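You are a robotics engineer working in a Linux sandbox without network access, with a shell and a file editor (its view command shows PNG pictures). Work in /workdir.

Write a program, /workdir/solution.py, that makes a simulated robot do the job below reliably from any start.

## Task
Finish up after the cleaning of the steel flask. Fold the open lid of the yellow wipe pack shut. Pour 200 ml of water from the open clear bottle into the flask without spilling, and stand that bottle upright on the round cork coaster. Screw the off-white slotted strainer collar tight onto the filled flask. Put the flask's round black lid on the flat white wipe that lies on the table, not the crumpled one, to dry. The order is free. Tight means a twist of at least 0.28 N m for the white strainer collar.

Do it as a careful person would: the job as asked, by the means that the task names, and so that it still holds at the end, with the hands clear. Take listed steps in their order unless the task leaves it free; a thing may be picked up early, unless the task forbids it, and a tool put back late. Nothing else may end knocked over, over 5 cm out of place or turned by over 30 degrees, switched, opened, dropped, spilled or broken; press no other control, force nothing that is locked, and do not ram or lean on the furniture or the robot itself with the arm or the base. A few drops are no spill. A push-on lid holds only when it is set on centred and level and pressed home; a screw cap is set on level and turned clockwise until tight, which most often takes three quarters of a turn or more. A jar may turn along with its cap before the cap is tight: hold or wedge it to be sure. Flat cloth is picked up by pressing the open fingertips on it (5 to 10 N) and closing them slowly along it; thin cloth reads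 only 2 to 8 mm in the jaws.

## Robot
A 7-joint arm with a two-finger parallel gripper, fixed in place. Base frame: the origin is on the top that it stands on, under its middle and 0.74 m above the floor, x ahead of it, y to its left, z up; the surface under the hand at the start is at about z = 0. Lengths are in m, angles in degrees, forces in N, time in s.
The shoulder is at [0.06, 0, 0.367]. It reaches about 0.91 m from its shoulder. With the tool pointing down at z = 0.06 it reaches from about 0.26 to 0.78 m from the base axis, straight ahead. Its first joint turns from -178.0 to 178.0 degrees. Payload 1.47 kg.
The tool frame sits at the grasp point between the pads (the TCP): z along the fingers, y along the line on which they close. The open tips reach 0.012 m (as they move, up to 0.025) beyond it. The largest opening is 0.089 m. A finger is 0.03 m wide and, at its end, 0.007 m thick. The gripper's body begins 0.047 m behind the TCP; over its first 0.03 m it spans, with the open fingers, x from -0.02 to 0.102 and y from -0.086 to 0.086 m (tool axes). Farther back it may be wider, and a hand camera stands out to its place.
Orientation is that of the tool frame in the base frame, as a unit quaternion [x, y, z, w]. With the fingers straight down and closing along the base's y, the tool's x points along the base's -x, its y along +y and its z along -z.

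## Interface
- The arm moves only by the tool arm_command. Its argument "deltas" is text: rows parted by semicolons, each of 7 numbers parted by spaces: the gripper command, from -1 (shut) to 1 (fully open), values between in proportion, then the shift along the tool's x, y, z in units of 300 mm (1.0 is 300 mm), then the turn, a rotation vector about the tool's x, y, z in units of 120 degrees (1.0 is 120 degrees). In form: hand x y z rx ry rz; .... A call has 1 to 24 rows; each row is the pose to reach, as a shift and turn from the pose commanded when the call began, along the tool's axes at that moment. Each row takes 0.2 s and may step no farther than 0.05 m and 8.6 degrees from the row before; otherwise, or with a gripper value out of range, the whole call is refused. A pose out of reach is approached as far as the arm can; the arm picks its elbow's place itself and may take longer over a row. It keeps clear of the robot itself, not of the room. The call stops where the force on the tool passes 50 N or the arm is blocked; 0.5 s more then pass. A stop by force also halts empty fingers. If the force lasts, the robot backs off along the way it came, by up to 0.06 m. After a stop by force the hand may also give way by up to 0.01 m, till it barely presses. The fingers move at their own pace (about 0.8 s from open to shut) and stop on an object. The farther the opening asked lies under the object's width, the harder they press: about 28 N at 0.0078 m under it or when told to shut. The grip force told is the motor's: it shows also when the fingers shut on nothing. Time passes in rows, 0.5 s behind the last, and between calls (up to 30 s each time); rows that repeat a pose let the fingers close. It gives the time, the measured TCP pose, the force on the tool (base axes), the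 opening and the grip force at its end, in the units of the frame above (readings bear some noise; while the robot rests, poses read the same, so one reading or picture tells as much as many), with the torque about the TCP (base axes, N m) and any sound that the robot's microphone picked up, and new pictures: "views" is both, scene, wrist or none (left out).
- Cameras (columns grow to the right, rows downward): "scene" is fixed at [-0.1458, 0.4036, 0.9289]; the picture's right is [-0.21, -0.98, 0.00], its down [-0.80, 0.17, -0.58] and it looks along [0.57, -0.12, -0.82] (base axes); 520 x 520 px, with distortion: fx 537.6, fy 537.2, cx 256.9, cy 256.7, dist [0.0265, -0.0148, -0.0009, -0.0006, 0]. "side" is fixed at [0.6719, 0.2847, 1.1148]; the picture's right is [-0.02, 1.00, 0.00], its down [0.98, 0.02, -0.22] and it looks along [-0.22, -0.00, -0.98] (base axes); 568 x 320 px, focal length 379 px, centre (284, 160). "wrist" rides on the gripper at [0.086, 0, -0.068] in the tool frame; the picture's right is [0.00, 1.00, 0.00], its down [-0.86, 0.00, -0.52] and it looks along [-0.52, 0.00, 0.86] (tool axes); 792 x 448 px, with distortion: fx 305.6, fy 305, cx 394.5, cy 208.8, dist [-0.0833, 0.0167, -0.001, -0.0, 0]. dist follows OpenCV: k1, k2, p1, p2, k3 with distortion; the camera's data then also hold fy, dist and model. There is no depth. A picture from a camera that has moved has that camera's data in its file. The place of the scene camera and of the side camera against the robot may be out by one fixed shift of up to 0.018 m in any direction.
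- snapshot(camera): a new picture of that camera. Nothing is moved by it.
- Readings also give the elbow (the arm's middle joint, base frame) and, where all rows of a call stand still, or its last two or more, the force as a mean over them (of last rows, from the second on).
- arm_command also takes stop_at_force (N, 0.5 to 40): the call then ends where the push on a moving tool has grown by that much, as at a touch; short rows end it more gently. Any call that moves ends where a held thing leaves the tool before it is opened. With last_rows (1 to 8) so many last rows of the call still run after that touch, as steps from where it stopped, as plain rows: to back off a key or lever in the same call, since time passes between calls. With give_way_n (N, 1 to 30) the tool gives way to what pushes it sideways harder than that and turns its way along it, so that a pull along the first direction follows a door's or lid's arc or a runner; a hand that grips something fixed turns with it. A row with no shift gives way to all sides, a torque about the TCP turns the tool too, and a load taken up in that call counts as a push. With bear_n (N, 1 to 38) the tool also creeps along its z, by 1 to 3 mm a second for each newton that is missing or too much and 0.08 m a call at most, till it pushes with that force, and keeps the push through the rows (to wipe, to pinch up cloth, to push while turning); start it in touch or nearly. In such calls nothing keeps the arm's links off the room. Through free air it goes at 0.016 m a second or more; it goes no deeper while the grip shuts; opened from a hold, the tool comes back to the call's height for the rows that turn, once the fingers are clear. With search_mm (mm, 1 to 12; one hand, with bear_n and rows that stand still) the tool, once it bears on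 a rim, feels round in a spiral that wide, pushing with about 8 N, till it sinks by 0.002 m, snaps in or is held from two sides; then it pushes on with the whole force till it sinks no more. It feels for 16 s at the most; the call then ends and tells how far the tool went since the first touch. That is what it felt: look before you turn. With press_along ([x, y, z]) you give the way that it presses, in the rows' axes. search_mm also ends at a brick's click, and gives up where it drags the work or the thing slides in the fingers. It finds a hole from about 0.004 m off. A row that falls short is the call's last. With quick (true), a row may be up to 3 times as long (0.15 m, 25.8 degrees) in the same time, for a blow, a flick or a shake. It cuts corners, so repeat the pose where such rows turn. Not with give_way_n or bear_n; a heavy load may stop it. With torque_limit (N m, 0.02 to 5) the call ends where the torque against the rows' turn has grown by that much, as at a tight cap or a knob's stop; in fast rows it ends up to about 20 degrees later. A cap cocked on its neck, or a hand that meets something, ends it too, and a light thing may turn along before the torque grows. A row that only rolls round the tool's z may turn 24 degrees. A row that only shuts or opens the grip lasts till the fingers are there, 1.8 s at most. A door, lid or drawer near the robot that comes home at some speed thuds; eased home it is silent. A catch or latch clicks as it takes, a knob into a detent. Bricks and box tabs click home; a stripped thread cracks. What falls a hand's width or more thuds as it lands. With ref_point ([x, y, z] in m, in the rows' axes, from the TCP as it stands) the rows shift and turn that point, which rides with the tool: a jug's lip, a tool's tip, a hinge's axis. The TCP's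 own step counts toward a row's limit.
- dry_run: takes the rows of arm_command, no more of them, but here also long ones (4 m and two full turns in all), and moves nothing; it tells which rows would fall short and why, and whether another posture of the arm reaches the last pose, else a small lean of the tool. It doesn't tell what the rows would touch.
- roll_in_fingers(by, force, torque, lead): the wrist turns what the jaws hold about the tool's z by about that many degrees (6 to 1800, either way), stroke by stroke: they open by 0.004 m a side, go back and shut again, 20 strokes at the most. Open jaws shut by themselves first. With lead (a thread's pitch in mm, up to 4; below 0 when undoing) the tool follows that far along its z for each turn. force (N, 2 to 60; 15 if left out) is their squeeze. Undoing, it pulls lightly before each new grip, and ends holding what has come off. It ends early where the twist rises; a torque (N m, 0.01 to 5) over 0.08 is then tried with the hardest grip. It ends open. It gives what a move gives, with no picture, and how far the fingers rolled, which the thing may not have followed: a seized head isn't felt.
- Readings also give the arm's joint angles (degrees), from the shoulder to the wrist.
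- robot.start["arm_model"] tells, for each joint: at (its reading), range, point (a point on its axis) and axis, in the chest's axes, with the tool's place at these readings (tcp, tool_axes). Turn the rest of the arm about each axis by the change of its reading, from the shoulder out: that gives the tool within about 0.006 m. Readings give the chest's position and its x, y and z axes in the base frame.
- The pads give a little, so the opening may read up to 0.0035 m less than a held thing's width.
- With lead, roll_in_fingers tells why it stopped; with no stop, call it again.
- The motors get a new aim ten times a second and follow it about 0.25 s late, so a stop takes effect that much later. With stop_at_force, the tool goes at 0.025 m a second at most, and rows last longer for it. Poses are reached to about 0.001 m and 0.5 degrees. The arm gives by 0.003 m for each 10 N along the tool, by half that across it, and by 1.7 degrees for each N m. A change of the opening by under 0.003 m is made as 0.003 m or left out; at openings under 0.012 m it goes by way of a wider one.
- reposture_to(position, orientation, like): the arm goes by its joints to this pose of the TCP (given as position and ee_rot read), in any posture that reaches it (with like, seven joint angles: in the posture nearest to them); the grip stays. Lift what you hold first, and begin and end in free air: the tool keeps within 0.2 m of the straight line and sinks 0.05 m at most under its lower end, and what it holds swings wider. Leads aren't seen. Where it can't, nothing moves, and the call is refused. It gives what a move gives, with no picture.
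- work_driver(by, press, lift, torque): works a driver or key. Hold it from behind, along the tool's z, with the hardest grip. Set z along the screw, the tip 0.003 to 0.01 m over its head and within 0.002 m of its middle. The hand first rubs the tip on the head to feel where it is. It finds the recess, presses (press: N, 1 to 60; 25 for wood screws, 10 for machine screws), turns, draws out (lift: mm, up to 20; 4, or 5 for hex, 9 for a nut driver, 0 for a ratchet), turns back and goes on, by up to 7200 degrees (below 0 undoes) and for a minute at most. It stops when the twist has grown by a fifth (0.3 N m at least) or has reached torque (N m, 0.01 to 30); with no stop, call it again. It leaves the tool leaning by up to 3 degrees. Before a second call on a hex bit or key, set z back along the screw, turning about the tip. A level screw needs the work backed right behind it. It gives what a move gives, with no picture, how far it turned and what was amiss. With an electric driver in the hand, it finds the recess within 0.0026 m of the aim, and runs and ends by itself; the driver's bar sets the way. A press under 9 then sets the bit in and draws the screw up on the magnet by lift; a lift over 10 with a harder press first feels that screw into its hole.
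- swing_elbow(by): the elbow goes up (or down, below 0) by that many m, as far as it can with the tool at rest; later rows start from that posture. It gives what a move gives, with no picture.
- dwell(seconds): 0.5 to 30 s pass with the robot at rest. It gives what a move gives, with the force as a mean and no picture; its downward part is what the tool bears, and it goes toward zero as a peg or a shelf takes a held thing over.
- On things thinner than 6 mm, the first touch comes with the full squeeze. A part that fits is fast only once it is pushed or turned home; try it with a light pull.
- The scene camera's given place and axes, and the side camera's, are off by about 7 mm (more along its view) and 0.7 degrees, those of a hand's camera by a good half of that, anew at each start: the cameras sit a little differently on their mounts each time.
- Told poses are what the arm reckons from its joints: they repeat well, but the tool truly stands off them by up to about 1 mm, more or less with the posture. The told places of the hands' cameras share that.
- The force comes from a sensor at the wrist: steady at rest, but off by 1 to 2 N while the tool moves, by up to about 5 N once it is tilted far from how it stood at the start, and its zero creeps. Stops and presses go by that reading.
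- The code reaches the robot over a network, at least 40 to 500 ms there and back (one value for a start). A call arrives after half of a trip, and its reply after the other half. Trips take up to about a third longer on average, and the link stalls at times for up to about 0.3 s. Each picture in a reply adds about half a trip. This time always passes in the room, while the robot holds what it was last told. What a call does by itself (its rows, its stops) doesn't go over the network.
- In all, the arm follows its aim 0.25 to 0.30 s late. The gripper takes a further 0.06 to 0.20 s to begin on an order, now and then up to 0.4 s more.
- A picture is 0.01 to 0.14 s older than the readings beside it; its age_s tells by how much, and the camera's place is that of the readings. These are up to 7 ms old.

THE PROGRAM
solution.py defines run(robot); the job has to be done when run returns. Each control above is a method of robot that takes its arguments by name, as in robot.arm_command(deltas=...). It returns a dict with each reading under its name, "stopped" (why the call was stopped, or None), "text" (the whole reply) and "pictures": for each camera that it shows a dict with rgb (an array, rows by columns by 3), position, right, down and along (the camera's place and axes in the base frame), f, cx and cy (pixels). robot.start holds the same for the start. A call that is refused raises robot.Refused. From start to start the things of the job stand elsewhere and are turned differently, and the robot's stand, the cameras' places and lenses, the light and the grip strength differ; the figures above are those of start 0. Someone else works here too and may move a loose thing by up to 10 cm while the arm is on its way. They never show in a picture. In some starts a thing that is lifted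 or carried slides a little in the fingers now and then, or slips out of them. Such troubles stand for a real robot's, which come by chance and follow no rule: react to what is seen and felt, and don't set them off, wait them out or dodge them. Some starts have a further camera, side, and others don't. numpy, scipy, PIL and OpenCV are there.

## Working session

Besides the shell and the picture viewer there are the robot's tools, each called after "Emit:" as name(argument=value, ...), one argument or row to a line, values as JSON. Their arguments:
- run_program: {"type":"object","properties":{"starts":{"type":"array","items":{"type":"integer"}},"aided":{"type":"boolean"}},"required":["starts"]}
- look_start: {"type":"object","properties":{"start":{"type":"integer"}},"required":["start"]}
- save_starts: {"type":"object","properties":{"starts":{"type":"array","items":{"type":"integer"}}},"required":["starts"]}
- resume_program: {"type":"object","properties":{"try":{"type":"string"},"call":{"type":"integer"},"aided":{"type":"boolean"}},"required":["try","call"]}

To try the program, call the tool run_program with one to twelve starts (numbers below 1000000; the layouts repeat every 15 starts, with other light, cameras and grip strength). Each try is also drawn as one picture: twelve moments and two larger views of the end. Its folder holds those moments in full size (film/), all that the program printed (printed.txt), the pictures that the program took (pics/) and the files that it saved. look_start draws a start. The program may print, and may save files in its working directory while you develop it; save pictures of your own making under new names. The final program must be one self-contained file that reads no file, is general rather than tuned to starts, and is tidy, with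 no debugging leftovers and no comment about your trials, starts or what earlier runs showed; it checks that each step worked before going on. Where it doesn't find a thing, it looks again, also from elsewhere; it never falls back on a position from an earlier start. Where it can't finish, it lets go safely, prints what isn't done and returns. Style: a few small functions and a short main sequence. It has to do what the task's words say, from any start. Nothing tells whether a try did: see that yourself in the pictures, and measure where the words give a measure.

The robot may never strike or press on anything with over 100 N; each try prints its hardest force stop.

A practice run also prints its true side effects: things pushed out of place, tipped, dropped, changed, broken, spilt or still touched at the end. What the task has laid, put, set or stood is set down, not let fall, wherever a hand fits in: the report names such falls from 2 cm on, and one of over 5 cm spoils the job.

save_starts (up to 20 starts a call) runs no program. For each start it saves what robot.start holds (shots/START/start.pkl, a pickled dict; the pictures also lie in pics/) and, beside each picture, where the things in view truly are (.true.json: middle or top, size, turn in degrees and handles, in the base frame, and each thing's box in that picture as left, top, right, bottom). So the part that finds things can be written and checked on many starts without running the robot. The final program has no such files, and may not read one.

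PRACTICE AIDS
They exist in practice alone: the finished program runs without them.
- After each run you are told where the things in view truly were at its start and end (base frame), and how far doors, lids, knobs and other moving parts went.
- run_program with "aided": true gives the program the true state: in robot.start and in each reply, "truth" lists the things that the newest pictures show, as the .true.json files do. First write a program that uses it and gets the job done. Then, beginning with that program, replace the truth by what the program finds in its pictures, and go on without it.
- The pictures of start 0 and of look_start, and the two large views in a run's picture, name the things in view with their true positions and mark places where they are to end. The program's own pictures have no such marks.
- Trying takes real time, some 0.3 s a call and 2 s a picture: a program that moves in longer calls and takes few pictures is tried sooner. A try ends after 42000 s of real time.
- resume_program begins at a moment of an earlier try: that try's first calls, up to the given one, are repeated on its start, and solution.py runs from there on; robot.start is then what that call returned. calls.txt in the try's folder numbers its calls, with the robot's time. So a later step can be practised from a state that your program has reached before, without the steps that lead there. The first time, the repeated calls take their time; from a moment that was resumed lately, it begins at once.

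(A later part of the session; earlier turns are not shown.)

```bash
cd /workdir && ls && wc -l p*.py dev_hooks.py build.py && cat build.py && cat p1_motion.py p2_plan.py p3_arm.py
```

```text
__pycache__
base.py
build.py
core.py
data.py
dev_hooks.py
devtools.py
fitik.py
handview.py
kin.py
liq.py
lv.py
lv_data.py
mont.py
old
old_see.py
ortho.py
p1_motion.py
p2_plan.py
p3_arm.py
p4_see.py
p5_find.py
p6_moves.py
p7_job.py
pics
plate.py
plot.py
replay.py
runs
shots
showlog.py
solution.py
spheres.py
start0
t_bundle.py
t_bundle2.py
t_cal.py
t_cal2.py
t_close.py
t_cov.py
t_cp.py
t_dbg.py
t_f.py
t_flap.py
t_h.py
t_held.py
t_j.py
t_l.py
t_lay.py
t_lid.py
t_m.py
t_mask.py
t_o.py
t_plan.py
t_prof.py
t_r.py
t_replay.py
t_sc.py
t_sl.py
t_table.py
t_wipe.py
t_wipe2.py
truth.py
v
  146 p1_motion.py
  179 p2_plan.py
   89 p3_arm.py
  160 p4_see.py
  234 p5_find.py
  158 p6_moves.py
  363 p7_job.py
   12 plate.py
   18 plot.py
   62 dev_hooks.py
    6 build.py
 1427 total
import sys,glob,re
parts=[re.sub(r'^from p\d_\w+ import \*\n','',open(f).read()) for f in sorted(glob.glob('/workdir/p[0-9]_*.py'))]
src='\n\n'.join(parts)
open('/workdir/core.py','w').write(src)
if len(sys.argv)>1: src+='\n\n'+open('/workdir/dev_hooks.py').read()+'\n'+'\n'.join(sys.argv[2:])+'\n'
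open('/workdir/solution.py','w').write(src); print(len(src.splitlines()),'lines')
from collections import namedtuple
from contextlib import suppress
from copy import copy
from itertools import combinations, product

import cv2
import numpy as np
from scipy import ndimage
from scipy.optimize import least_squares
from scipy.signal import fftconvolve
from scipy.spatial.transform import Rotation

X, Y, Z = np.eye(3)
FULL_OPEN = 0.0888
RNG = np.random.default_rng(1)


class Trouble(Exception):
    """A step did not go as planned."""


# ---------------------------------------------------------------- poses (4 x 4, in batches)

def shift(x=0.0, y=0.0, z=0.0):
    x, y, z = np.broadcast_arrays(x, y, z)
    pose = np.tile(np.eye(4), x.shape + (1, 1))
    pose[..., :3, 3] = np.stack([x, y, z], -1)
    return pose


def spin(axis, degrees):
    vector = np.asarray(axis) * np.radians(degrees)[..., None]
    pose = np.tile(np.eye(4), vector.shape[:-1] + (1, 1))
    pose[..., :3, :3] = Rotation.from_rotvec(vector.reshape(-1, 3)).as_matrix().reshape(vector.shape + (3,))
    return pose


def aim(heading, pitch, roll=0.0):
    """The fingers point along heading, pitch degrees below level; roll 0 has the camera on top."""
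    return spin(Z, heading) @ spin(Y, 90.0 + pitch) @ spin(Z, 180.0 + roll)


def gap(a, b):
    """Shift and rotation vector (degrees) from pose a to pose b, in the base's axes."""
    turn = b[..., :3, :3] @ np.swapaxes(a[..., :3, :3], -1, -2)
    return b[..., :3, 3] - a[..., :3, 3], Rotation.from_matrix(turn).as_rotvec(degrees=True)


def between(a, b, share):
    move, turn = gap(a, b)
    pose = spin(turn, share) @ a
    pose[..., :3, 3] = a[..., :3, 3] + move * share
    return pose


def steps_between(a, b, length, angle):
    move, turn = gap(a, b)
    longest = max(np.linalg.norm(move, axis=-1).max() / length, np.linalg.norm(turn, axis=-1).max() / angle)
    return max(1, int(np.ceil(longest)))


def apply(pose, points):
    return points @ np.swapaxes(pose[..., :3, :3], -1, -2) + pose[..., None, :3, 3]


def bearing(point):
    """The direction from the arm's first joint to a point."""
    return np.degrees(np.arctan2(point[..., 1], point[..., 0] - 0.06))


# ---------------------------------------------------------------- the arm's model

def hand_balls(width):
    """Balls (x, y, z, radius; tool frame) that cover the hand; the first twelve are the fingers."""
    tip = finger_tip(width)
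    fingers = [(x, width / 2 + 0.0035, tip - back, 0.0065) for x in (-0.009, 0.009) for back in (0.0065, 0.02)]
    fingers += [(0, width / 2 + 0.008, tip - 0.04, 0.016), (0, width / 2 + 0.022, -0.06, 0.021)]
    sides = [(0, 0.032, -0.07, 0.027), (0, 0.024, -0.11, 0.04), (0, 0.05, -0.147, 0.017)]
    middle = [(0, 0, -0.07, 0.026), (0.086, 0, -0.072, 0.024), (0.055, 0, -0.095, 0.015),
              (-0.034, 0, -0.085, 0.034), (0, 0, -0.15, 0.046), (0, 0, -0.19, 0.047), (0, 0, -0.24, 0.052)]
    mirror = np.array([1, -1, 1, 1])
    return np.vstack([fingers, fingers * mirror, sides, sides * mirror, middle])


def finger_tip(width):
    """How far the fingertips reach beyond the TCP at this opening."""
    return 0.025 - 0.013 * (width / FULL_OPEN) ** 2


class Model:
    """Kinematics of the arm, for many postures at once."""

    def __init__(self, start):
        model, chest = start["arm_model"], np.array(start["chest position"])
        self.at = np.radians(model["at"])
        self.limits = np.radians(np.clip(model["range"], [[-168]] * 3 + [[8], [-168], [-85], [-168]],
                                         [[168], [112], [168], [168], [168], [140], [168]]))
        self.points = np.array(model["point"]) + chest
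        self.axes = np.array(model["axis"]) / np.linalg.norm(model["axis"], axis=1, keepdims=True)
        self.tool = shift(*(np.array(model["tcp"]) + chest))
        self.tool[:3, :3] = Rotation.from_matrix(np.transpose(model["tool_axes"])).as_matrix()

    def forward(self, q):
        """The tool's pose, and a point on each joint's axis and that axis."""
        pose, points, axes = np.tile(np.eye(4), (len(q), 1, 1)), [], []
        for point, axis, angle in zip(self.points, self.axes, np.degrees(q - self.at).T):
            points.append(pose[:, :3, :3] @ point + pose[:, :3, 3])
            axes.append(pose[:, :3, :3] @ axis)
            pose = pose @ (shift(*point) @ spin(axis, angle) @ shift(*-point))
        return pose @ self.tool, np.stack(points, 1), np.stack(axes, 1)

    def track(self, q, goal, rounds=2, pull=0.0):
        """Least joint motion toward goal, as the arm does it; pull draws the elbow upright."""
        for _ in range(rounds):
            pose, points, axes = self.forward(q)
            move, turn = gap(pose, goal)
            jac = np.concatenate([np.cross(axes, pose[:, None, :3, 3] - points), 0.3 * axes], 2)
            wish = -pull * q * np.eye(7)[2]
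            error = np.hstack([move, 0.3 * np.radians(turn)]) - np.einsum("nji,nj->ni", jac, wish)
            effort = np.linalg.solve(np.swapaxes(jac, 1, 2) @ jac + 1e-4 * np.eye(6), error[..., None])
            step = (jac @ effort)[..., 0] + wish
            step /= np.maximum(1.0, np.abs(step).max(1, keepdims=True) / 0.4)
            q = np.clip(q + step, *self.limits.T)
        return q

    def postures(self, goal):
        """For each goal, one posture that may reach it, with the elbow about upright."""
        q = np.tile(np.radians([0.0, 10, 0, 100, 0, 50, 0]), (len(goal), 1))
        q[:, 0] = np.radians(bearing(goal[:, :3, 3]))
        q[:, 4] = RNG.choice([0, 0, -1.3, 1.3, -2.5, 2.5], len(goal))
        q[:, 6] = RNG.choice([0, 0, -1.5, 1.5, -2.5, 2.5], len(goal))
        return self.track(self.track(q, goal, 22, pull=0.3), goal, 5)

    def balls(self, q, width):
        """The tool's pose, and centres and radii of balls that cover the hand and the arm."""
        pose, points, axes = self.forward(q)
        hand = hand_balls(width)
        wrist, elbow, shoulder = points[:, 5], points[:, 3], points[:, 1]
        links = [(wrist + side * axes[:, 5], 0.052) for side in (-0.025, 0.025)]
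        links += [(wrist - back * axes[:, 4], 0.055) for back in (0.06, 0.12, 0.18, 0.24, 0.3)]
        links += [(wrist - back * axes[:, 4] - 0.05 * axes[:, 5], 0.042) for back in (0.0, 0.06, 0.12)]
        links += [(wrist - 0.28 * axes[:, 4] - 0.07 * axes[:, 3], 0.05)]
        links += [(elbow + side * axes[:, 3], 0.065) for side in (0.0, -0.06)]
        links += [(shoulder + 0.17 * axes[:, 2], 0.07)]
        centres = np.concatenate([apply(pose, hand[:, :3]), np.stack([c for c, _ in links], 1)], 1)
        return pose, centres, np.append(hand[:, 3], [radius for _, radius in links])
from p1_motion import *
# ---------------------------------------------------------------- what stands where

# Round things as stacks of (radius, top) cylinders.
SHAPES = {
    "flask": [(0.033, 0.198), (0.027, 0.213)],
    "closed flask": [(0.033, 0.24)],
    "bottle": [(0.035, 0.14), (0.029, 0.153), (0.02, 0.179)],
    "capped bottle": [(0.031, 0.145), (0.02, 0.167)],
    "collar": [(0.032, 0.037)],
    "lid": [(0.037, 0.025)],
    "cup": [(0.038, 0.052)],
}
PACK_HEIGHT, HINGE_BACK, HINGE_HEIGHT, FLAP_LENGTH = 0.051, 0.028, 0.049, 0.061
# The robot's own mast, base plate and column as (x, y, radius, top).
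STAND = [(-0.095, 0.165, 0.05, 2.0)] + [(x, y, 0.085, 0.1) for x in (-0.07, 0.07) for y in (-0.065, 0.04, 0.15)]
COLUMN = (0.06, 0.0, 0.085, 0.45)
CELL, MAP_ORIGIN, MAP_SIZE = 0.004, np.array([-0.5, -1.0]), (450, 500)


class World:
    """The table top, the poses of the things on it (a thing's frame is under its middle), and the job's state."""

    def __init__(self, top):
        self.top, self.at, self.seen = top, {}, set()
        self.middle = self.flask_home = self.flap = self.full_weight = None
        self.poured = self.twist = 0.0
        self.from_base = np.linalg.norm(self.cells()[..., :2], axis=-1)
        self.clutter_height, self.to_clutter = 0.25, np.maximum(0, 0.3 - self.from_base)
        self.to_edge, self.to_rim, self.wipe = np.ones(MAP_SIZE), np.ones(MAP_SIZE), np.zeros(MAP_SIZE, bool)

    def __getitem__(self, name):
        if name not in self.seen:
            raise Trouble(f"the {name} was not found")
        return self.at[name]

    def cells(self, height=0.0):
        x, y = np.mgrid[:MAP_SIZE[0], :MAP_SIZE[1]] * CELL + MAP_ORIGIN[:, None, None] + CELL / 2
        return np.stack([x, y, 0 * x + self.top + height], -1)

    def around(self, name, radius):
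        return np.linalg.norm((self.cells() - self.at[name][:3, 3])[..., :2], axis=-1) < radius

    def note(self, name, pose):
        """Take note of a thing; the flask is there either closed or apart from its collar."""
        self.at[name] = pose
        self.seen.add(name)
        for other in {"closed flask": ["flask", "collar"], "flask": ["closed flask"]}.get(name, []):
            self.at.pop(other, None)
            self.seen.discard(other)

    def may_show(self, name):
        return name in self.at if name == "closed flask" else not (name in ("flask", "collar") and "closed flask" in self.seen)

    def flask(self):
        return "closed flask" if "closed flask" in self.at else "flask"

    def posts(self, skip):
        posts = [(*self.at[name][:2, 3], radius, self.at[name][2, 3] + top)
                 for name, shape in SHAPES.items() if name in self.at and name not in skip for radius, top in shape]
        if "pack" in self.at and "pack" not in skip:
            parts = [(x, y, 0.04, PACK_HEIGHT) for x in (-0.028, 0.028) for y in (-0.078, -0.026, 0.026, 0.078)]
            parts += [(-0.044, y, 0.02, 0.11) for y in (-0.03, 0.0, 0.03) if self.flap]
            posts += [(*(self.at["pack"] @ (x, y, 0, 1))[:2], radius, self.top + top) for x, y, radius, top in parts]
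        return np.array(posts + STAND + [COLUMN])

    def lookup(self, grid, points):
        cell = np.clip(((points[..., :2] - MAP_ORIGIN) / CELL).astype(int), 0, np.array(MAP_SIZE) - 1)
        return grid[cell[..., 0], cell[..., 1]]

    def distances(self, points, skip):
        """From each point to each standing thing; the last is the robot's column."""
        posts = self.posts(skip)
        side = np.hypot(points[..., :1] - posts[:, 0], points[..., 1:2] - posts[:, 1]) - posts[:, 2]
        return np.hypot(np.maximum(side, 0), np.maximum(points[..., 2:] - posts[:, 3], 0))

    def over_clutter(self, points):
        return np.hypot(self.lookup(self.to_clutter, points), np.maximum(points[..., 2] - self.top - self.clutter_height, 0))

    def room(self, centres, radii, skip):
        """The least free space round the arm's balls."""
        each = self.distances(centres, skip)
        each[:, -3:, -1] = 1.0
        height = centres[..., 2] - self.top
        height[:, :12] += 0.012
        free = np.minimum.reduce([each.min(-1), self.over_clutter(centres), height, self.lookup(self.to_edge, centres)]) - radii
        return free.min(1)

    def room_for_load(self, points, skip):
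        return np.minimum(self.distances(points, skip).min(-1), self.over_clutter(points) + 0.01).min(1)


def skin(name):
    """Points on the surface of a round thing, in its own frame."""
    rings, foot = [], 0.0
    for radius, top in SHAPES[name]:
        rings += [(radius, z) for z in np.linspace(foot, top, int((top - foot) / 0.04) + 2)]
        foot = top
    return np.array([(r * np.cos(a), r * np.sin(a), z) for r, z in rings for a in np.arange(10) * np.pi / 5])


def clear_swing(model, world, start, goal):
    """The postures, a detour if need be and the goal, through which the arm swings clear of everything."""
    detour = np.linspace(0, 0.8, 120)[:, None] * RNG.normal(size=(120, 7))
    via = np.clip((start + goal) / 2 + detour, *model.limits.T)
    path = np.concatenate([np.linspace(start, via, 12), np.linspace(via, goal, 12)])
    free = world.room(*model.balls(path.reshape(-1, 7), FULL_OPEN)[1:], ()).reshape(24, -1)
    clear = free.min(0) > min(0.04, free[[0, -1], 0].min() - 0.005)
    if not clear.any():
        raise Trouble("found no clear swing")
    return [goal] if clear[0] else [via[clear.argmax()], goal]


class Plans:
    """A batch of candidate motions, followed as the arm would follow them and weeded out as they grow."""

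    def __init__(self, model, world, q, **notes):
        self.model, self.world = model, world
        self.notes = dict(q=q, first_q=q, pose=model.forward(q)[0], cost=np.zeros(len(q)), **notes)

    def __len__(self):
        return len(self["q"])

    def __getitem__(self, key):
        return self.notes[key]

    def __setitem__(self, key, value):
        self.notes[key] = value

    def keep(self, chosen):
        self.notes = {key: value[chosen] for key, value in self.notes.items()}
        if not len(self):
            raise Trouble("found no clear way")
        return self

    def branch(self, total):
        """Go on with many copies of the cheaper plans."""
        return self.keep(np.resize(np.argsort(self["cost"])[:total // 4], total))

    def draw(self, low, high):
        return RNG.uniform(low, high, len(self))

    def go(self, label, goal, width, skip=(), load=None, onto=None):
        """Add a straight move. All may come near the things in skip; the load, held as self["hold"], near onto too."""
        self["from"], self[label] = self["pose"], np.broadcast_to(goal, self["pose"].shape)
        self["tightest"] = np.ones(len(self))
        steps = steps_between(self["from"], self[label], 0.03, 7.0)
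        for step in range(1, steps + 1):
            wanted = between(self["from"], self[label], step / steps)
            q = self.model.track(self["q"], wanted)
            pose, centres, radii = self.model.balls(q, width)
            free = self.world.room(centres, radii, (*skip, load))
            if load:
                free = np.minimum(free, self.world.room_for_load(apply(pose @ self["hold"], skin(load)), (*skip, load, onto)))
            move, turn = gap(pose, wanted)
            stride = np.linalg.norm(q - self["q"], axis=1)
            self["cost"] = self["cost"] + 0.1 * stride + 0.5 * stride ** 2
            self["q"], self["tightest"] = q, np.minimum(self["tightest"], free)
            self.keep((free > 0.005) & (np.linalg.norm(move, axis=1) < 0.001) & (np.linalg.norm(turn, axis=1) < 0.5))
        near_limit = np.minimum(self["q"] - self.model.limits[:, 0], self.model.limits[:, 1] - self["q"]).min(1)
        self["cost"] = self["cost"] + 2.0 * np.maximum(0, 1 - self["tightest"] / 0.035) ** 2 + np.maximum(0, 0.25 - near_limit)
        self["pose"] = self[label]
        return self

    def best(self, rank=0):
        return {key: value[np.argsort(self["cost"])[rank]] for key, value in self.notes.items()}


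def cheapest(planner, options):
    """The best of the planner's batches for the options, which are tried in turn till one is cheap."""
    found = []
    for option in options:
        with suppress(Trouble):
            found.append(planner(option))
            if found[-1]["cost"].min() < 2.5 + 0.5 * len(found):
                break
    if not found:
        raise Trouble("found no clear way")
    return min(found, key=lambda plans: plans["cost"].min())
from p2_plan import *
# ---------------------------------------------------------------- driving the robot

class Arm:
    """Moves the tool to poses in the base frame and keeps the newest readings."""

    def __init__(self, robot):
        self.robot, self.model, self.mount = robot, Model(robot.start), np.eye(4)
        self.opening, self.sounds = FULL_OPEN, ""
        self.held_width, self.trail = 0.0, []
        self.read(robot.start)

    def read(self, reply):
        self.reply, self.width = reply, reply["width"]
        self.pose = shift(*reply["position"])
        self.pose[:3, :3] = Rotation.from_quat(reply["ee_rot"]).as_matrix()
        self.q = np.radians(reply["joint angles"])
        self.force = np.array(reply.get("mean force", reply["contact_force"]))
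        self.torque = np.array(reply["wrist_torque"])
        self.sounds += str(reply.get("heard"))

    def call(self, control, **arguments):
        try:
            self.read(getattr(self.robot, control)(**arguments))
        except self.robot.Refused as refusal:
            raise Trouble(f"{control} was refused") from refusal

    def send(self, poses, **options):
        """Run one row for each pose; tells whether nothing stopped them."""
        hand, rows = 2 * self.opening / FULL_OPEN - 1, []
        for pose in poses:
            move, turn = gap(np.eye(4), np.linalg.inv(self.pose) @ pose)
            rows.append(" ".join(f"{value:.6f}" for value in (hand, *move / 0.3, *turn / 120)))
        self.call("arm_command", deltas="; ".join(rows), **options)
        return not self.reply["stopped"]

    def follow(self, poses, **options):
        """Go through any number of closely spaced poses; tells whether the tool got to the end."""
        for part in np.array_split(poses, -(-len(poses) // 24)):
            if not self.send(part, **options) or np.linalg.norm(gap(self.pose, part[-1])[0]) > 0.008:
                return False
        return True

    def move(self, goal, pace=1.0, **options):
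        """Go straight to goal, easing in and out; tells whether the tool got there."""
        start, rows = self.pose, steps_between(self.pose, goal, 0.028 * pace, 4.8 * pace) + 1
        legs = -(-rows // 23)
        ease = (1 - np.cos(np.linspace(0, np.pi, -(-rows // legs) + 1)[1:])) / 2
        return all(self.follow([between(start, goal, (leg + share) / legs) for share in ease], **options) for leg in range(legs))

    def go(self, *goals, pace=1.0, **options):
        """Go through goals; it is trouble if the arm is held up or loses what it holds."""
        for goal in goals:
            self.trail.append(self.pose)
            arrived = self.move(goal, pace, **options)
            if self.width < self.held_width - 0.006:
                raise Trouble("the thing slipped out of the fingers")
            if not arrived:
                raise Trouble(self.reply["stopped"] or "the arm fell short of its goal")

    def grip(self, opening):
        self.opening, self.held_width, self.trail = opening, 0.0, []
        self.send([self.pose] * 3)

    def rest(self, seconds):
        """The mean force on the resting tool."""
        self.call("dwell", seconds=seconds)
        return self.force

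    def swing(self, goal):
        """Go to a posture on a straight line in the joints, in short legs."""
        for q in np.linspace(self.q, goal, int(np.abs(goal - self.q).max() / 1.2) + 2)[1:]:
            pose = self.model.forward(q[None])[0][0]
            self.call("reposture_to", position=pose[:3, 3].tolist(), like=np.degrees(q).tolist(),
                      orientation=Rotation.from_matrix(pose[:3, :3]).as_quat().tolist())

    def begin(self, world, plans):
        """Take up the first posture of the cheapest plan to which there is a clear swing, and give that plan."""
        for rank in np.resize(np.unique(np.geomspace(1, len(plans), 15).astype(int)) - 1, 15):
            plan = plans.best(rank)
            with suppress(Trouble):
                for q in clear_swing(self.model, world, self.q, plan["first_q"]):
                    self.swing(q)
                return plan
        raise Trouble("found no way into a working posture")

    def view(self):
        self.rest(0.5)
        return View(self.robot.snapshot(camera="wrist")["pictures"]["wrist"], self.mount).hide_hand(self.width)
```

```bash
cd /workdir && cat p6_moves.py dev_hooks.py
```

```text
from p5_find import *
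# ---------------------------------------------------------------- planning the moves

SAFE, TRIES = 0.40, 1000
BOTTLE_HEIGHT, BOTTLE_LIP, FLASK_HEIGHT, COASTER_HEIGHT = 0.179, 0.016, 0.213, 0.006
COLLAR_SEAT, PALM_ON_COLLAR = 0.202, 0.193
DOSE, TIGHT = 200.0, 0.3
# Grams that the bottle still weighs after it has poured at a tilt.
WEIGHT_LEFT_AT_TILT = ((102, 94), (156, 90), (220, 86), (289, 82), (358, 78), (419, 74), (460, 70), (488, 66), (507, 62))
# Where the camera goes from the middle of the things (ahead, aside), its roll, and how far ahead it is aimed.
LOOKOUTS = ((-0.15, 0.06, -90, -0.22), (-0.06, 0.16, -50, -0.02), (-0.18, 0.0, 0, 0.0),
            (0.05, 0.0, 0, 0.0), (-0.06, -0.16, 50, -0.02), (-0.15, -0.06, 90, -0.22))
# How a thing is taken: the grasp point's height, its width there, and the tool's pitches, best first.
Grasp = namedtuple("Grasp", "thing height width pitches")
BY_BODY, BY_NECK = Grasp("bottle", 0.105, 0.066, (24, 31, 16)), Grasp("bottle", 0.179, 0.036, (90, 65, 45, 32, 20))
LID, COLLAR = Grasp("lid", 0.02, 0.072, (90, 86, 82, 77, 70, 60)), Grasp("collar", 0.027, 0.063, (90, 80, 70, 60))
FLASK = Grasp("flask", 0.16, 0.063, (20, 32, 10))


def looking(arm, world, middle, ahead, aside, roll, aimed):
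    """Plans for one view of the things from above."""
    frame, nearer = shift(*middle[:2], world.top) @ spin(Z, bearing(middle)), np.linspace(-0.1, 0.25, 200)
    eye = frame @ shift(ahead - nearer, aside, 0.5)
    along = (frame @ (aimed, 0, 0.08, 1) - eye[:, :, 3])[:, :3]
    right = np.cross(along, (frame @ spin(Z, roll))[:3, 0])
    axes = np.stack([right, np.cross(along, right), along], -1)
    eye[:, :3, :3] = axes / np.linalg.norm(axes, axis=1, keepdims=True)
    goal = eye @ np.linalg.inv(EYE)
    plans = Plans(arm.model, world, arm.model.postures(goal), nearer=nearer).go("look", goal, FULL_OPEN)
    plans["cost"] += 10 * np.abs(plans["nearer"]) + 0.2 * np.abs(plans["q"][:, [1, 2, 4]]).sum(1)
    return plans


def drawn_in(poses, by):
    """The poses moved toward the robot."""
    toward = spin(Z, bearing(poses[:, :3, 3]))[:, :3, 0] * -by[:, None]
    return shift(*toward.T) @ poses


def nudged(plans, poses, by):
    """The poses moved sideways at random, mostly by little."""
    return shift(*RNG.uniform(-by, by, (2, len(plans))) * plans.draw(0, 1)) @ poses


def leaving(plans, *skip, labels=("away", "clear", "up"), back=0.06):
    """Go on by backing off along the fingers and rising in two stages."""
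    plans.go(labels[0], plans["pose"] @ shift(z=-back), FULL_OPEN, skip=skip).branch(TRIES // 2)
    plans.go(labels[1], nudged(plans, shift(z=plans.draw(0.02, 0.14)) @ plans["pose"], 0.08), FULL_OPEN).branch(TRIES // 2)
    rise = np.maximum(0.02, plans.world.top + SAFE - plans.draw(0, 0.08) - plans["pose"][:, 2, 3])
    up = drawn_in(shift(z=rise) @ plans["pose"], plans.draw(0, 0.25)) @ spin(Y, plans.draw(-10, 35))
    return plans.go(labels[2], nudged(plans, up, 0.15), FULL_OPEN)


def reaching(arm, world, goal, name, /, **notes):
    """Plans that come down to the goals at a thing; the way is sought backward from them."""
    plans = Plans(arm.model, world, arm.model.postures(goal), **notes).go("goal", goal, FULL_OPEN, skip=[name])
    leaving(plans, name, labels=("before", "over", "high"))
    plans["first_q"], plans["cost"] = plans["q"], np.zeros(len(plans))
    plans.go("over", plans["over"], FULL_OPEN).go("before", plans["before"], FULL_OPEN)
    return plans.go("goal", plans["goal"], FULL_OPEN, skip=[name])


def grasping(arm, world, grasp, pitch):
    foot = shift(*world[grasp.thing][:3, 3])
    heading = bearing(foot[:3, 3]) + RNG.uniform(-1, 1, TRIES) * (60 + pitch)
    lowest = 0.004 + finger_tip(grasp.width) * np.sin(np.radians(pitch)) + 0.015 * np.cos(np.radians(pitch))
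    pose = foot @ shift(z=max(grasp.height, lowest)) @ aim(heading, pitch) @ shift(z=-0.006 * (pitch < 40))
    plans = reaching(arm, world, pose, grasp.thing, heading=heading, hold=np.linalg.inv(pose) @ foot @ spin(Z, heading))
    plans.branch(TRIES)
    return plans.go("off", shift(z=0.03) @ plans["goal"], grasp.width, load=grasp.thing)


def carrying(arm, world, grasp, spot, pitch, onto):
    """Take a thing, hold it where the camera sees the spot, and set it down there."""
    plans, load = grasping(arm, world, grasp, pitch), dict(width=grasp.width, load=grasp.thing)
    plans["cost"] += 0.03 * abs(pitch - grasp.pitches[0])
    lean = spin(Y, plans.draw(0, 30) * plans.draw(0, 1) * (grasp in (LID, COLLAR)))
    plans.go("lifted", nudged(plans, shift(z=plans.draw(0.03, 0.23)) @ plans["off"], 0.2) @ lean, **load)
    plans.keep(np.resize(np.arange(len(plans)), 2 * TRIES))
    heading = bearing(spot) + plans.draw(-1, 1) * plans.draw(0, 60 + pitch)
    plans["rise"], back = plans.draw(0.03, 0.03 + 0.2 * plans.draw(0, 1)), 0.05 + 0.4 * np.tan(np.radians(max(0, 60 - pitch)))
    plans["down"] = shift(*spot) @ spin(Z, heading) @ np.linalg.inv(plans["hold"])
    plans["above"] = shift(z=plans["rise"]) @ plans["down"]
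    plans["peek"] = shift(*(spin(Z, heading)[:, :3, 0] * -back * (onto is not None)).T) @ shift(z=plans.draw(0.015, back)) @ plans["above"]
    via = between(plans["lifted"], plans["peek"], 0.5)
    via[:, 2, 3] = np.maximum(plans["lifted"][:, 2, 3], plans["peek"][:, 2, 3])
    plans.go("via", nudged(plans, via, 0.15), **load)
    plans.go("peek", plans["peek"], **load).go("above", plans["above"], **load).go("down", plans["down"], skip=[onto], **load)
    plans["spot"], plans.world = np.tile(spot, (len(plans), 1)), copy(world)
    plans.world.at = {**world.at, grasp.thing: shift(*spot)}
    return leaving(plans, grasp.thing, onto)


def pouring_pose(flask, way, twist, tilt):
    """The bottle's pose when it is tilted toward way, with its lip over the flask's mouth."""
    above = np.interp(tilt, [0, 45, 55, 70, 80, 90], [0.215, 0.165, 0.05, 0.017, 0.011, 0.008])
    short = np.interp(tilt, [0, 45, 55, 70], [0.06, 0.03, 0.022, 0.006])
    lip = shift(*flask[:3, 3]) @ spin(Z, way) @ shift(-short, 0, FLASK_HEIGHT + above)
    return lip @ spin(Y, tilt) @ shift(-BOTTLE_LIP, 0, -BOTTLE_HEIGHT) @ spin(Z, twist)


def pouring(arm, world, pitch):
    """The bottle is tilted sideways, so that its weight can't turn it between the pads, and is then put back."""
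    plans, load = grasping(arm, world, BY_BODY, pitch), dict(width=BY_BODY.width, load="bottle")
    lifted = nudged(plans, shift(z=plans.draw(0.195, 0.21)) @ plans["off"], 0.08)
    plans.go("lifted", lifted, **load).branch(TRIES)
    plans["twist"] = plans.draw(62, 80) * np.sign(plans.draw(-1, 1))
    plans["way"] = plans["heading"] + plans.draw(-120, 120) - plans["twist"]
    for tilt in (0, 45, 55, 70, 96, 70, 55, 45, 0):
        bottle = pouring_pose(world["flask"], plans["way"], plans["twist"], tilt)
        plans.go("tilted", bottle @ np.linalg.inv(plans["hold"]), onto="flask", **load)
    for label in ("lifted", "off", "goal"):
        plans.go(label, plans[label], **load)
    return leaving(plans, "bottle")


def screwing(arm, world):
    """The open hand comes straight down over the collar till the palm lies on it."""
    foot = shift(*world["closed flask"][:3, 3])
    over_collar = foot @ shift(z=PALM_ON_COLLAR + 0.012) @ aim(bearing(foot[:3, 3]) + RNG.uniform(-30, 30, TRIES), 90.0)
    plans = reaching(arm, world, over_collar, "closed flask")
    plans["cost"] += np.abs(plans["q"][:, [2, 4, 6]]).sum(1)
    return plans


def reached_from_above(model, spots, spare):
    """Whether the hand can work on a flask that stands at each spot, with some reach to spare."""
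    goal = drawn_in(shift(*spots.T), np.full(len(spots), -spare)) @ shift(z=PALM_ON_COLLAR + 0.075) @ aim(bearing(spots), 90.0)
    goal = np.repeat(goal, 8, 0)
    move, turn = gap(model.forward(model.postures(goal))[0], goal)
    return (np.linalg.norm(move, axis=1) + 0.002 * np.linalg.norm(turn, axis=1) < 0.001).reshape(-1, 8).any(1)


def nearer_spots(model, world):
    """A few free spots for the flask that the hand reaches from above, nearest first."""
    spots = grid(world[world.flask()], 0.36, 0.02).reshape(-1, 3)
    free = np.minimum(world.distances(spots, [world.flask()]).min(1) - 0.03, world.lookup(world.to_clutter, spots))
    spots = spots[(free > 0.045) & (world.lookup(world.to_rim, spots) > 0.08)]
    spots = spots[reached_from_above(model, spots, 0.025)] if len(spots) else spots
    return spots[np.argsort(np.linalg.norm(spots - world[world.flask()][:3, 3], axis=1))[:12:3]]


def fingertip_path(pack, angle):
    """Where the shut fingertips go to fold the flap down: behind it, round the hinge, and over its catch."""
    start = flap_pose(pack, 0.0) @ shift(FLAP_LENGTH * np.cos(np.radians(max(angle, 120))) - 0.026, 0, 0.032 - 0.015 * (angle > 130))
    arc = [shift(z=0.004) @ flap_pose(pack, turn) @ shift(0.052 if turn == 20 else 0.046) for turn in range(120, 10, -20)]
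    return [shift(*pose[:3, 3]) for pose in [start] + arc]


def folding(arm, world):
    path = fingertip_path(world["pack"], world.flap)
    heading, pitch = bearing(path[0][:3, 3]) + RNG.uniform(-120, 120, TRIES), RNG.uniform(55, 90, TRIES)
    hand = aim(heading, pitch) @ shift(z=-finger_tip(0.0))
    plans = reaching(arm, world, shift(z=0.045) @ path[0] @ hand, "pack", hand=hand, pitch=pitch)
    plans["cost"] += (90 - plans["pitch"]) * 0.1
    for tip in path + [shift(z=-0.02) @ path[-1]]:
        plans.go("tip", tip @ plans["hand"], 0.0, skip=["pack"])
    return leaving(plans, "pack")
import sys,time,pickle,traceback
np.set_printoptions(suppress=True,precision=3,linewidth=200)
LOG=open('log.txt','w'); ARM=[None]; CLOSE=[]; T0=time.time()
def log(*a):
    print('%5.0f'%(ARM[0].reply['t'] if ARM[0] else 0),'#%d'%N[0],*a,file=LOG,flush=True)
N=[0]
def wrap(name,after,owner=None):
    f=getattr(owner,name) if owner else globals()[name]
    def g(*a,**k):
        r=f(*a,**k); after(r,*a,**k); return r
    if owner: setattr(owner,name,g)
    else: globals()[name]=g
def _read(r,arm,reply):
    ARM[0]=arm; N[0]+=1
    if reply.get('heard') or (reply.get('stopped') and 'as was asked' not in reply['stopped']) or 'short' in reply.get('text',''): log('  reply',reply.get('heard'),reply.get('stopped'),'F',arm.force,'w',arm.width,'SHORT' if 'short' in reply.get('text','') else '')
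wrap('read',_read,Arm)
def _view(r,arm): N[0]+=1; r.n=N[0]; r.tool=arm.pose
wrap('view',_view,Arm)
def _fr(r,views,name,foot,reach,cell,*a,**k):
    if not k.get('circles') and cell!=0.0007: log('  find',name,len(views),'reach',reach,'score %.2f'%r[1],r[0][:3,3],'d',((r[0]-foot)[:3,3]*1e3).round(1) if reach<.1 else '')
wrap('find_round',_fr)
wrap('find_pack',lambda r,views,near,reach,turns: log('  pack',len(views),'%.2f'%r[1],r[0][:3,3],((r[0]-near)[:3,3]*1e3).round(1)) if reach<.05 else 0)
_confirm=confirm
def confirm(view,world,name):
    CLOSE.append(dict(kind='confirm',view=view,name=name,pose=world.at.get(name))); return _confirm(view,world,name)
_slide=slide_in_hand
def slide_in_hand(view,name,pose):
    CLOSE.append(dict(kind='slide',view=copy(view),name=name,pose=pose)); CLOSE[-1]['view'].clear=view.clear.copy()
    r=_slide(view,name,pose); log('  slide',name,(pose[:3,:3].T@r[:3,3]*1e3).round(1),'score %.2f'%find_round([view],name,r@pose,.002,.0005,circles=CIRCLES_IN_HAND)[1]); return r
wrap('take_bearings',lambda r,arm,w: (log('top %.4f'%w.top,'middle',w.middle,'mount',gap(np.eye(4),arm.mount)),pickle.dump(arm.mount,open('mount.pkl','wb'))))
def _seek(r,w,views):
    log('seen',{n:w.at[n][:2,3].round(4).tolist() for n in sorted(w.seen)},'flap',w.flap,'views',[v.n for v in views],'real %.0f'%(time.time()-T0))
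    cv2.imwrite('map%04d.png'%N[0],np.uint8((w.to_rim>0)*100+(w.to_clutter==0)*155-w.wipe*50)[::-1,::-1])
wrap('seek_all',_seek)
wrap('weigh',lambda r,arm: log('WEIGHT %.1f'%r))
_tip=tip_bottle
def tip_bottle(arm,world,plan,weight,left):
    log('TIP from %.1f to %.1f tilt %.2f'%(weight,left,np.interp(left,*np.transpose(WEIGHT_LEFT_AT_TILT))),'twist %.0f'%plan['twist']); return _tip(arm,world,plan,weight,left)
def _begin(r,arm,world,plans):
    if 'look' not in r: log('plan n',len(plans),'cost %.1f'%r['cost'],'pitch %.0f'%np.degrees(np.arcsin(-r['goal'][2,2].clip(-1,1))),'q',np.degrees(r['first_q']).round(),'real %.0f'%(time.time()-T0))
wrap('begin',_begin,Arm)
wrap('take',lambda r,arm,g,h: log('  took',g.thing,'w',arm.width) if h>.02 else 0)
wrap('touch_down',lambda r,arm,pose: log('  touch',r,'dz %.1f'%((arm.pose-pose)[2,3]*1e3),'z %.4f'%arm.pose[2,3],'F',arm.force))
wrap('step',lambda r,p,load,turn=0,**k: log('   press',load,turn,'j7 %.0f'%np.degrees(p.arm.q[6]),p.arm.pose[:3,3].round(4).tolist(),'F',(p.arm.force-p.zero_force).round(1),'Tz %.2f'%r,'STOP' if p.arm.reply['stopped'] else ''),Press)
wrap('tighten',lambda r,*a: log('TWIST %.2f'%r))
_letgo=let_go
def let_go(arm,world):
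    log('TROUBLE',sys.exc_info()[1],[f.name+':'+str(f.lineno) for f in traceback.extract_tb(sys.exc_info()[2])[2:]]); _letgo(arm,world)
def _step(what,do):
    def g(arm,world):
        log('STEP',what); do(arm,world); g.w=world
        if do.__name__=='pour': print('poured %.0f of %.0f'%(world.poured,world.full_weight))
        if do.__name__=='screw_collar': print('twist %.2f'%world.twist)
    return g
STEPS=tuple((w,_step(w,d),c) for w,d,c in STEPS)
_run=run
def run(robot):
    try: _run(robot)
    finally:
        log('END real %.0f'%(time.time()-T0))
        for c in CLOSE: c['view']=dict(vars(c['view']),clear=c['view'].clear>0)
        pickle.dump(CLOSE,open('close.pkl','wb'))
```

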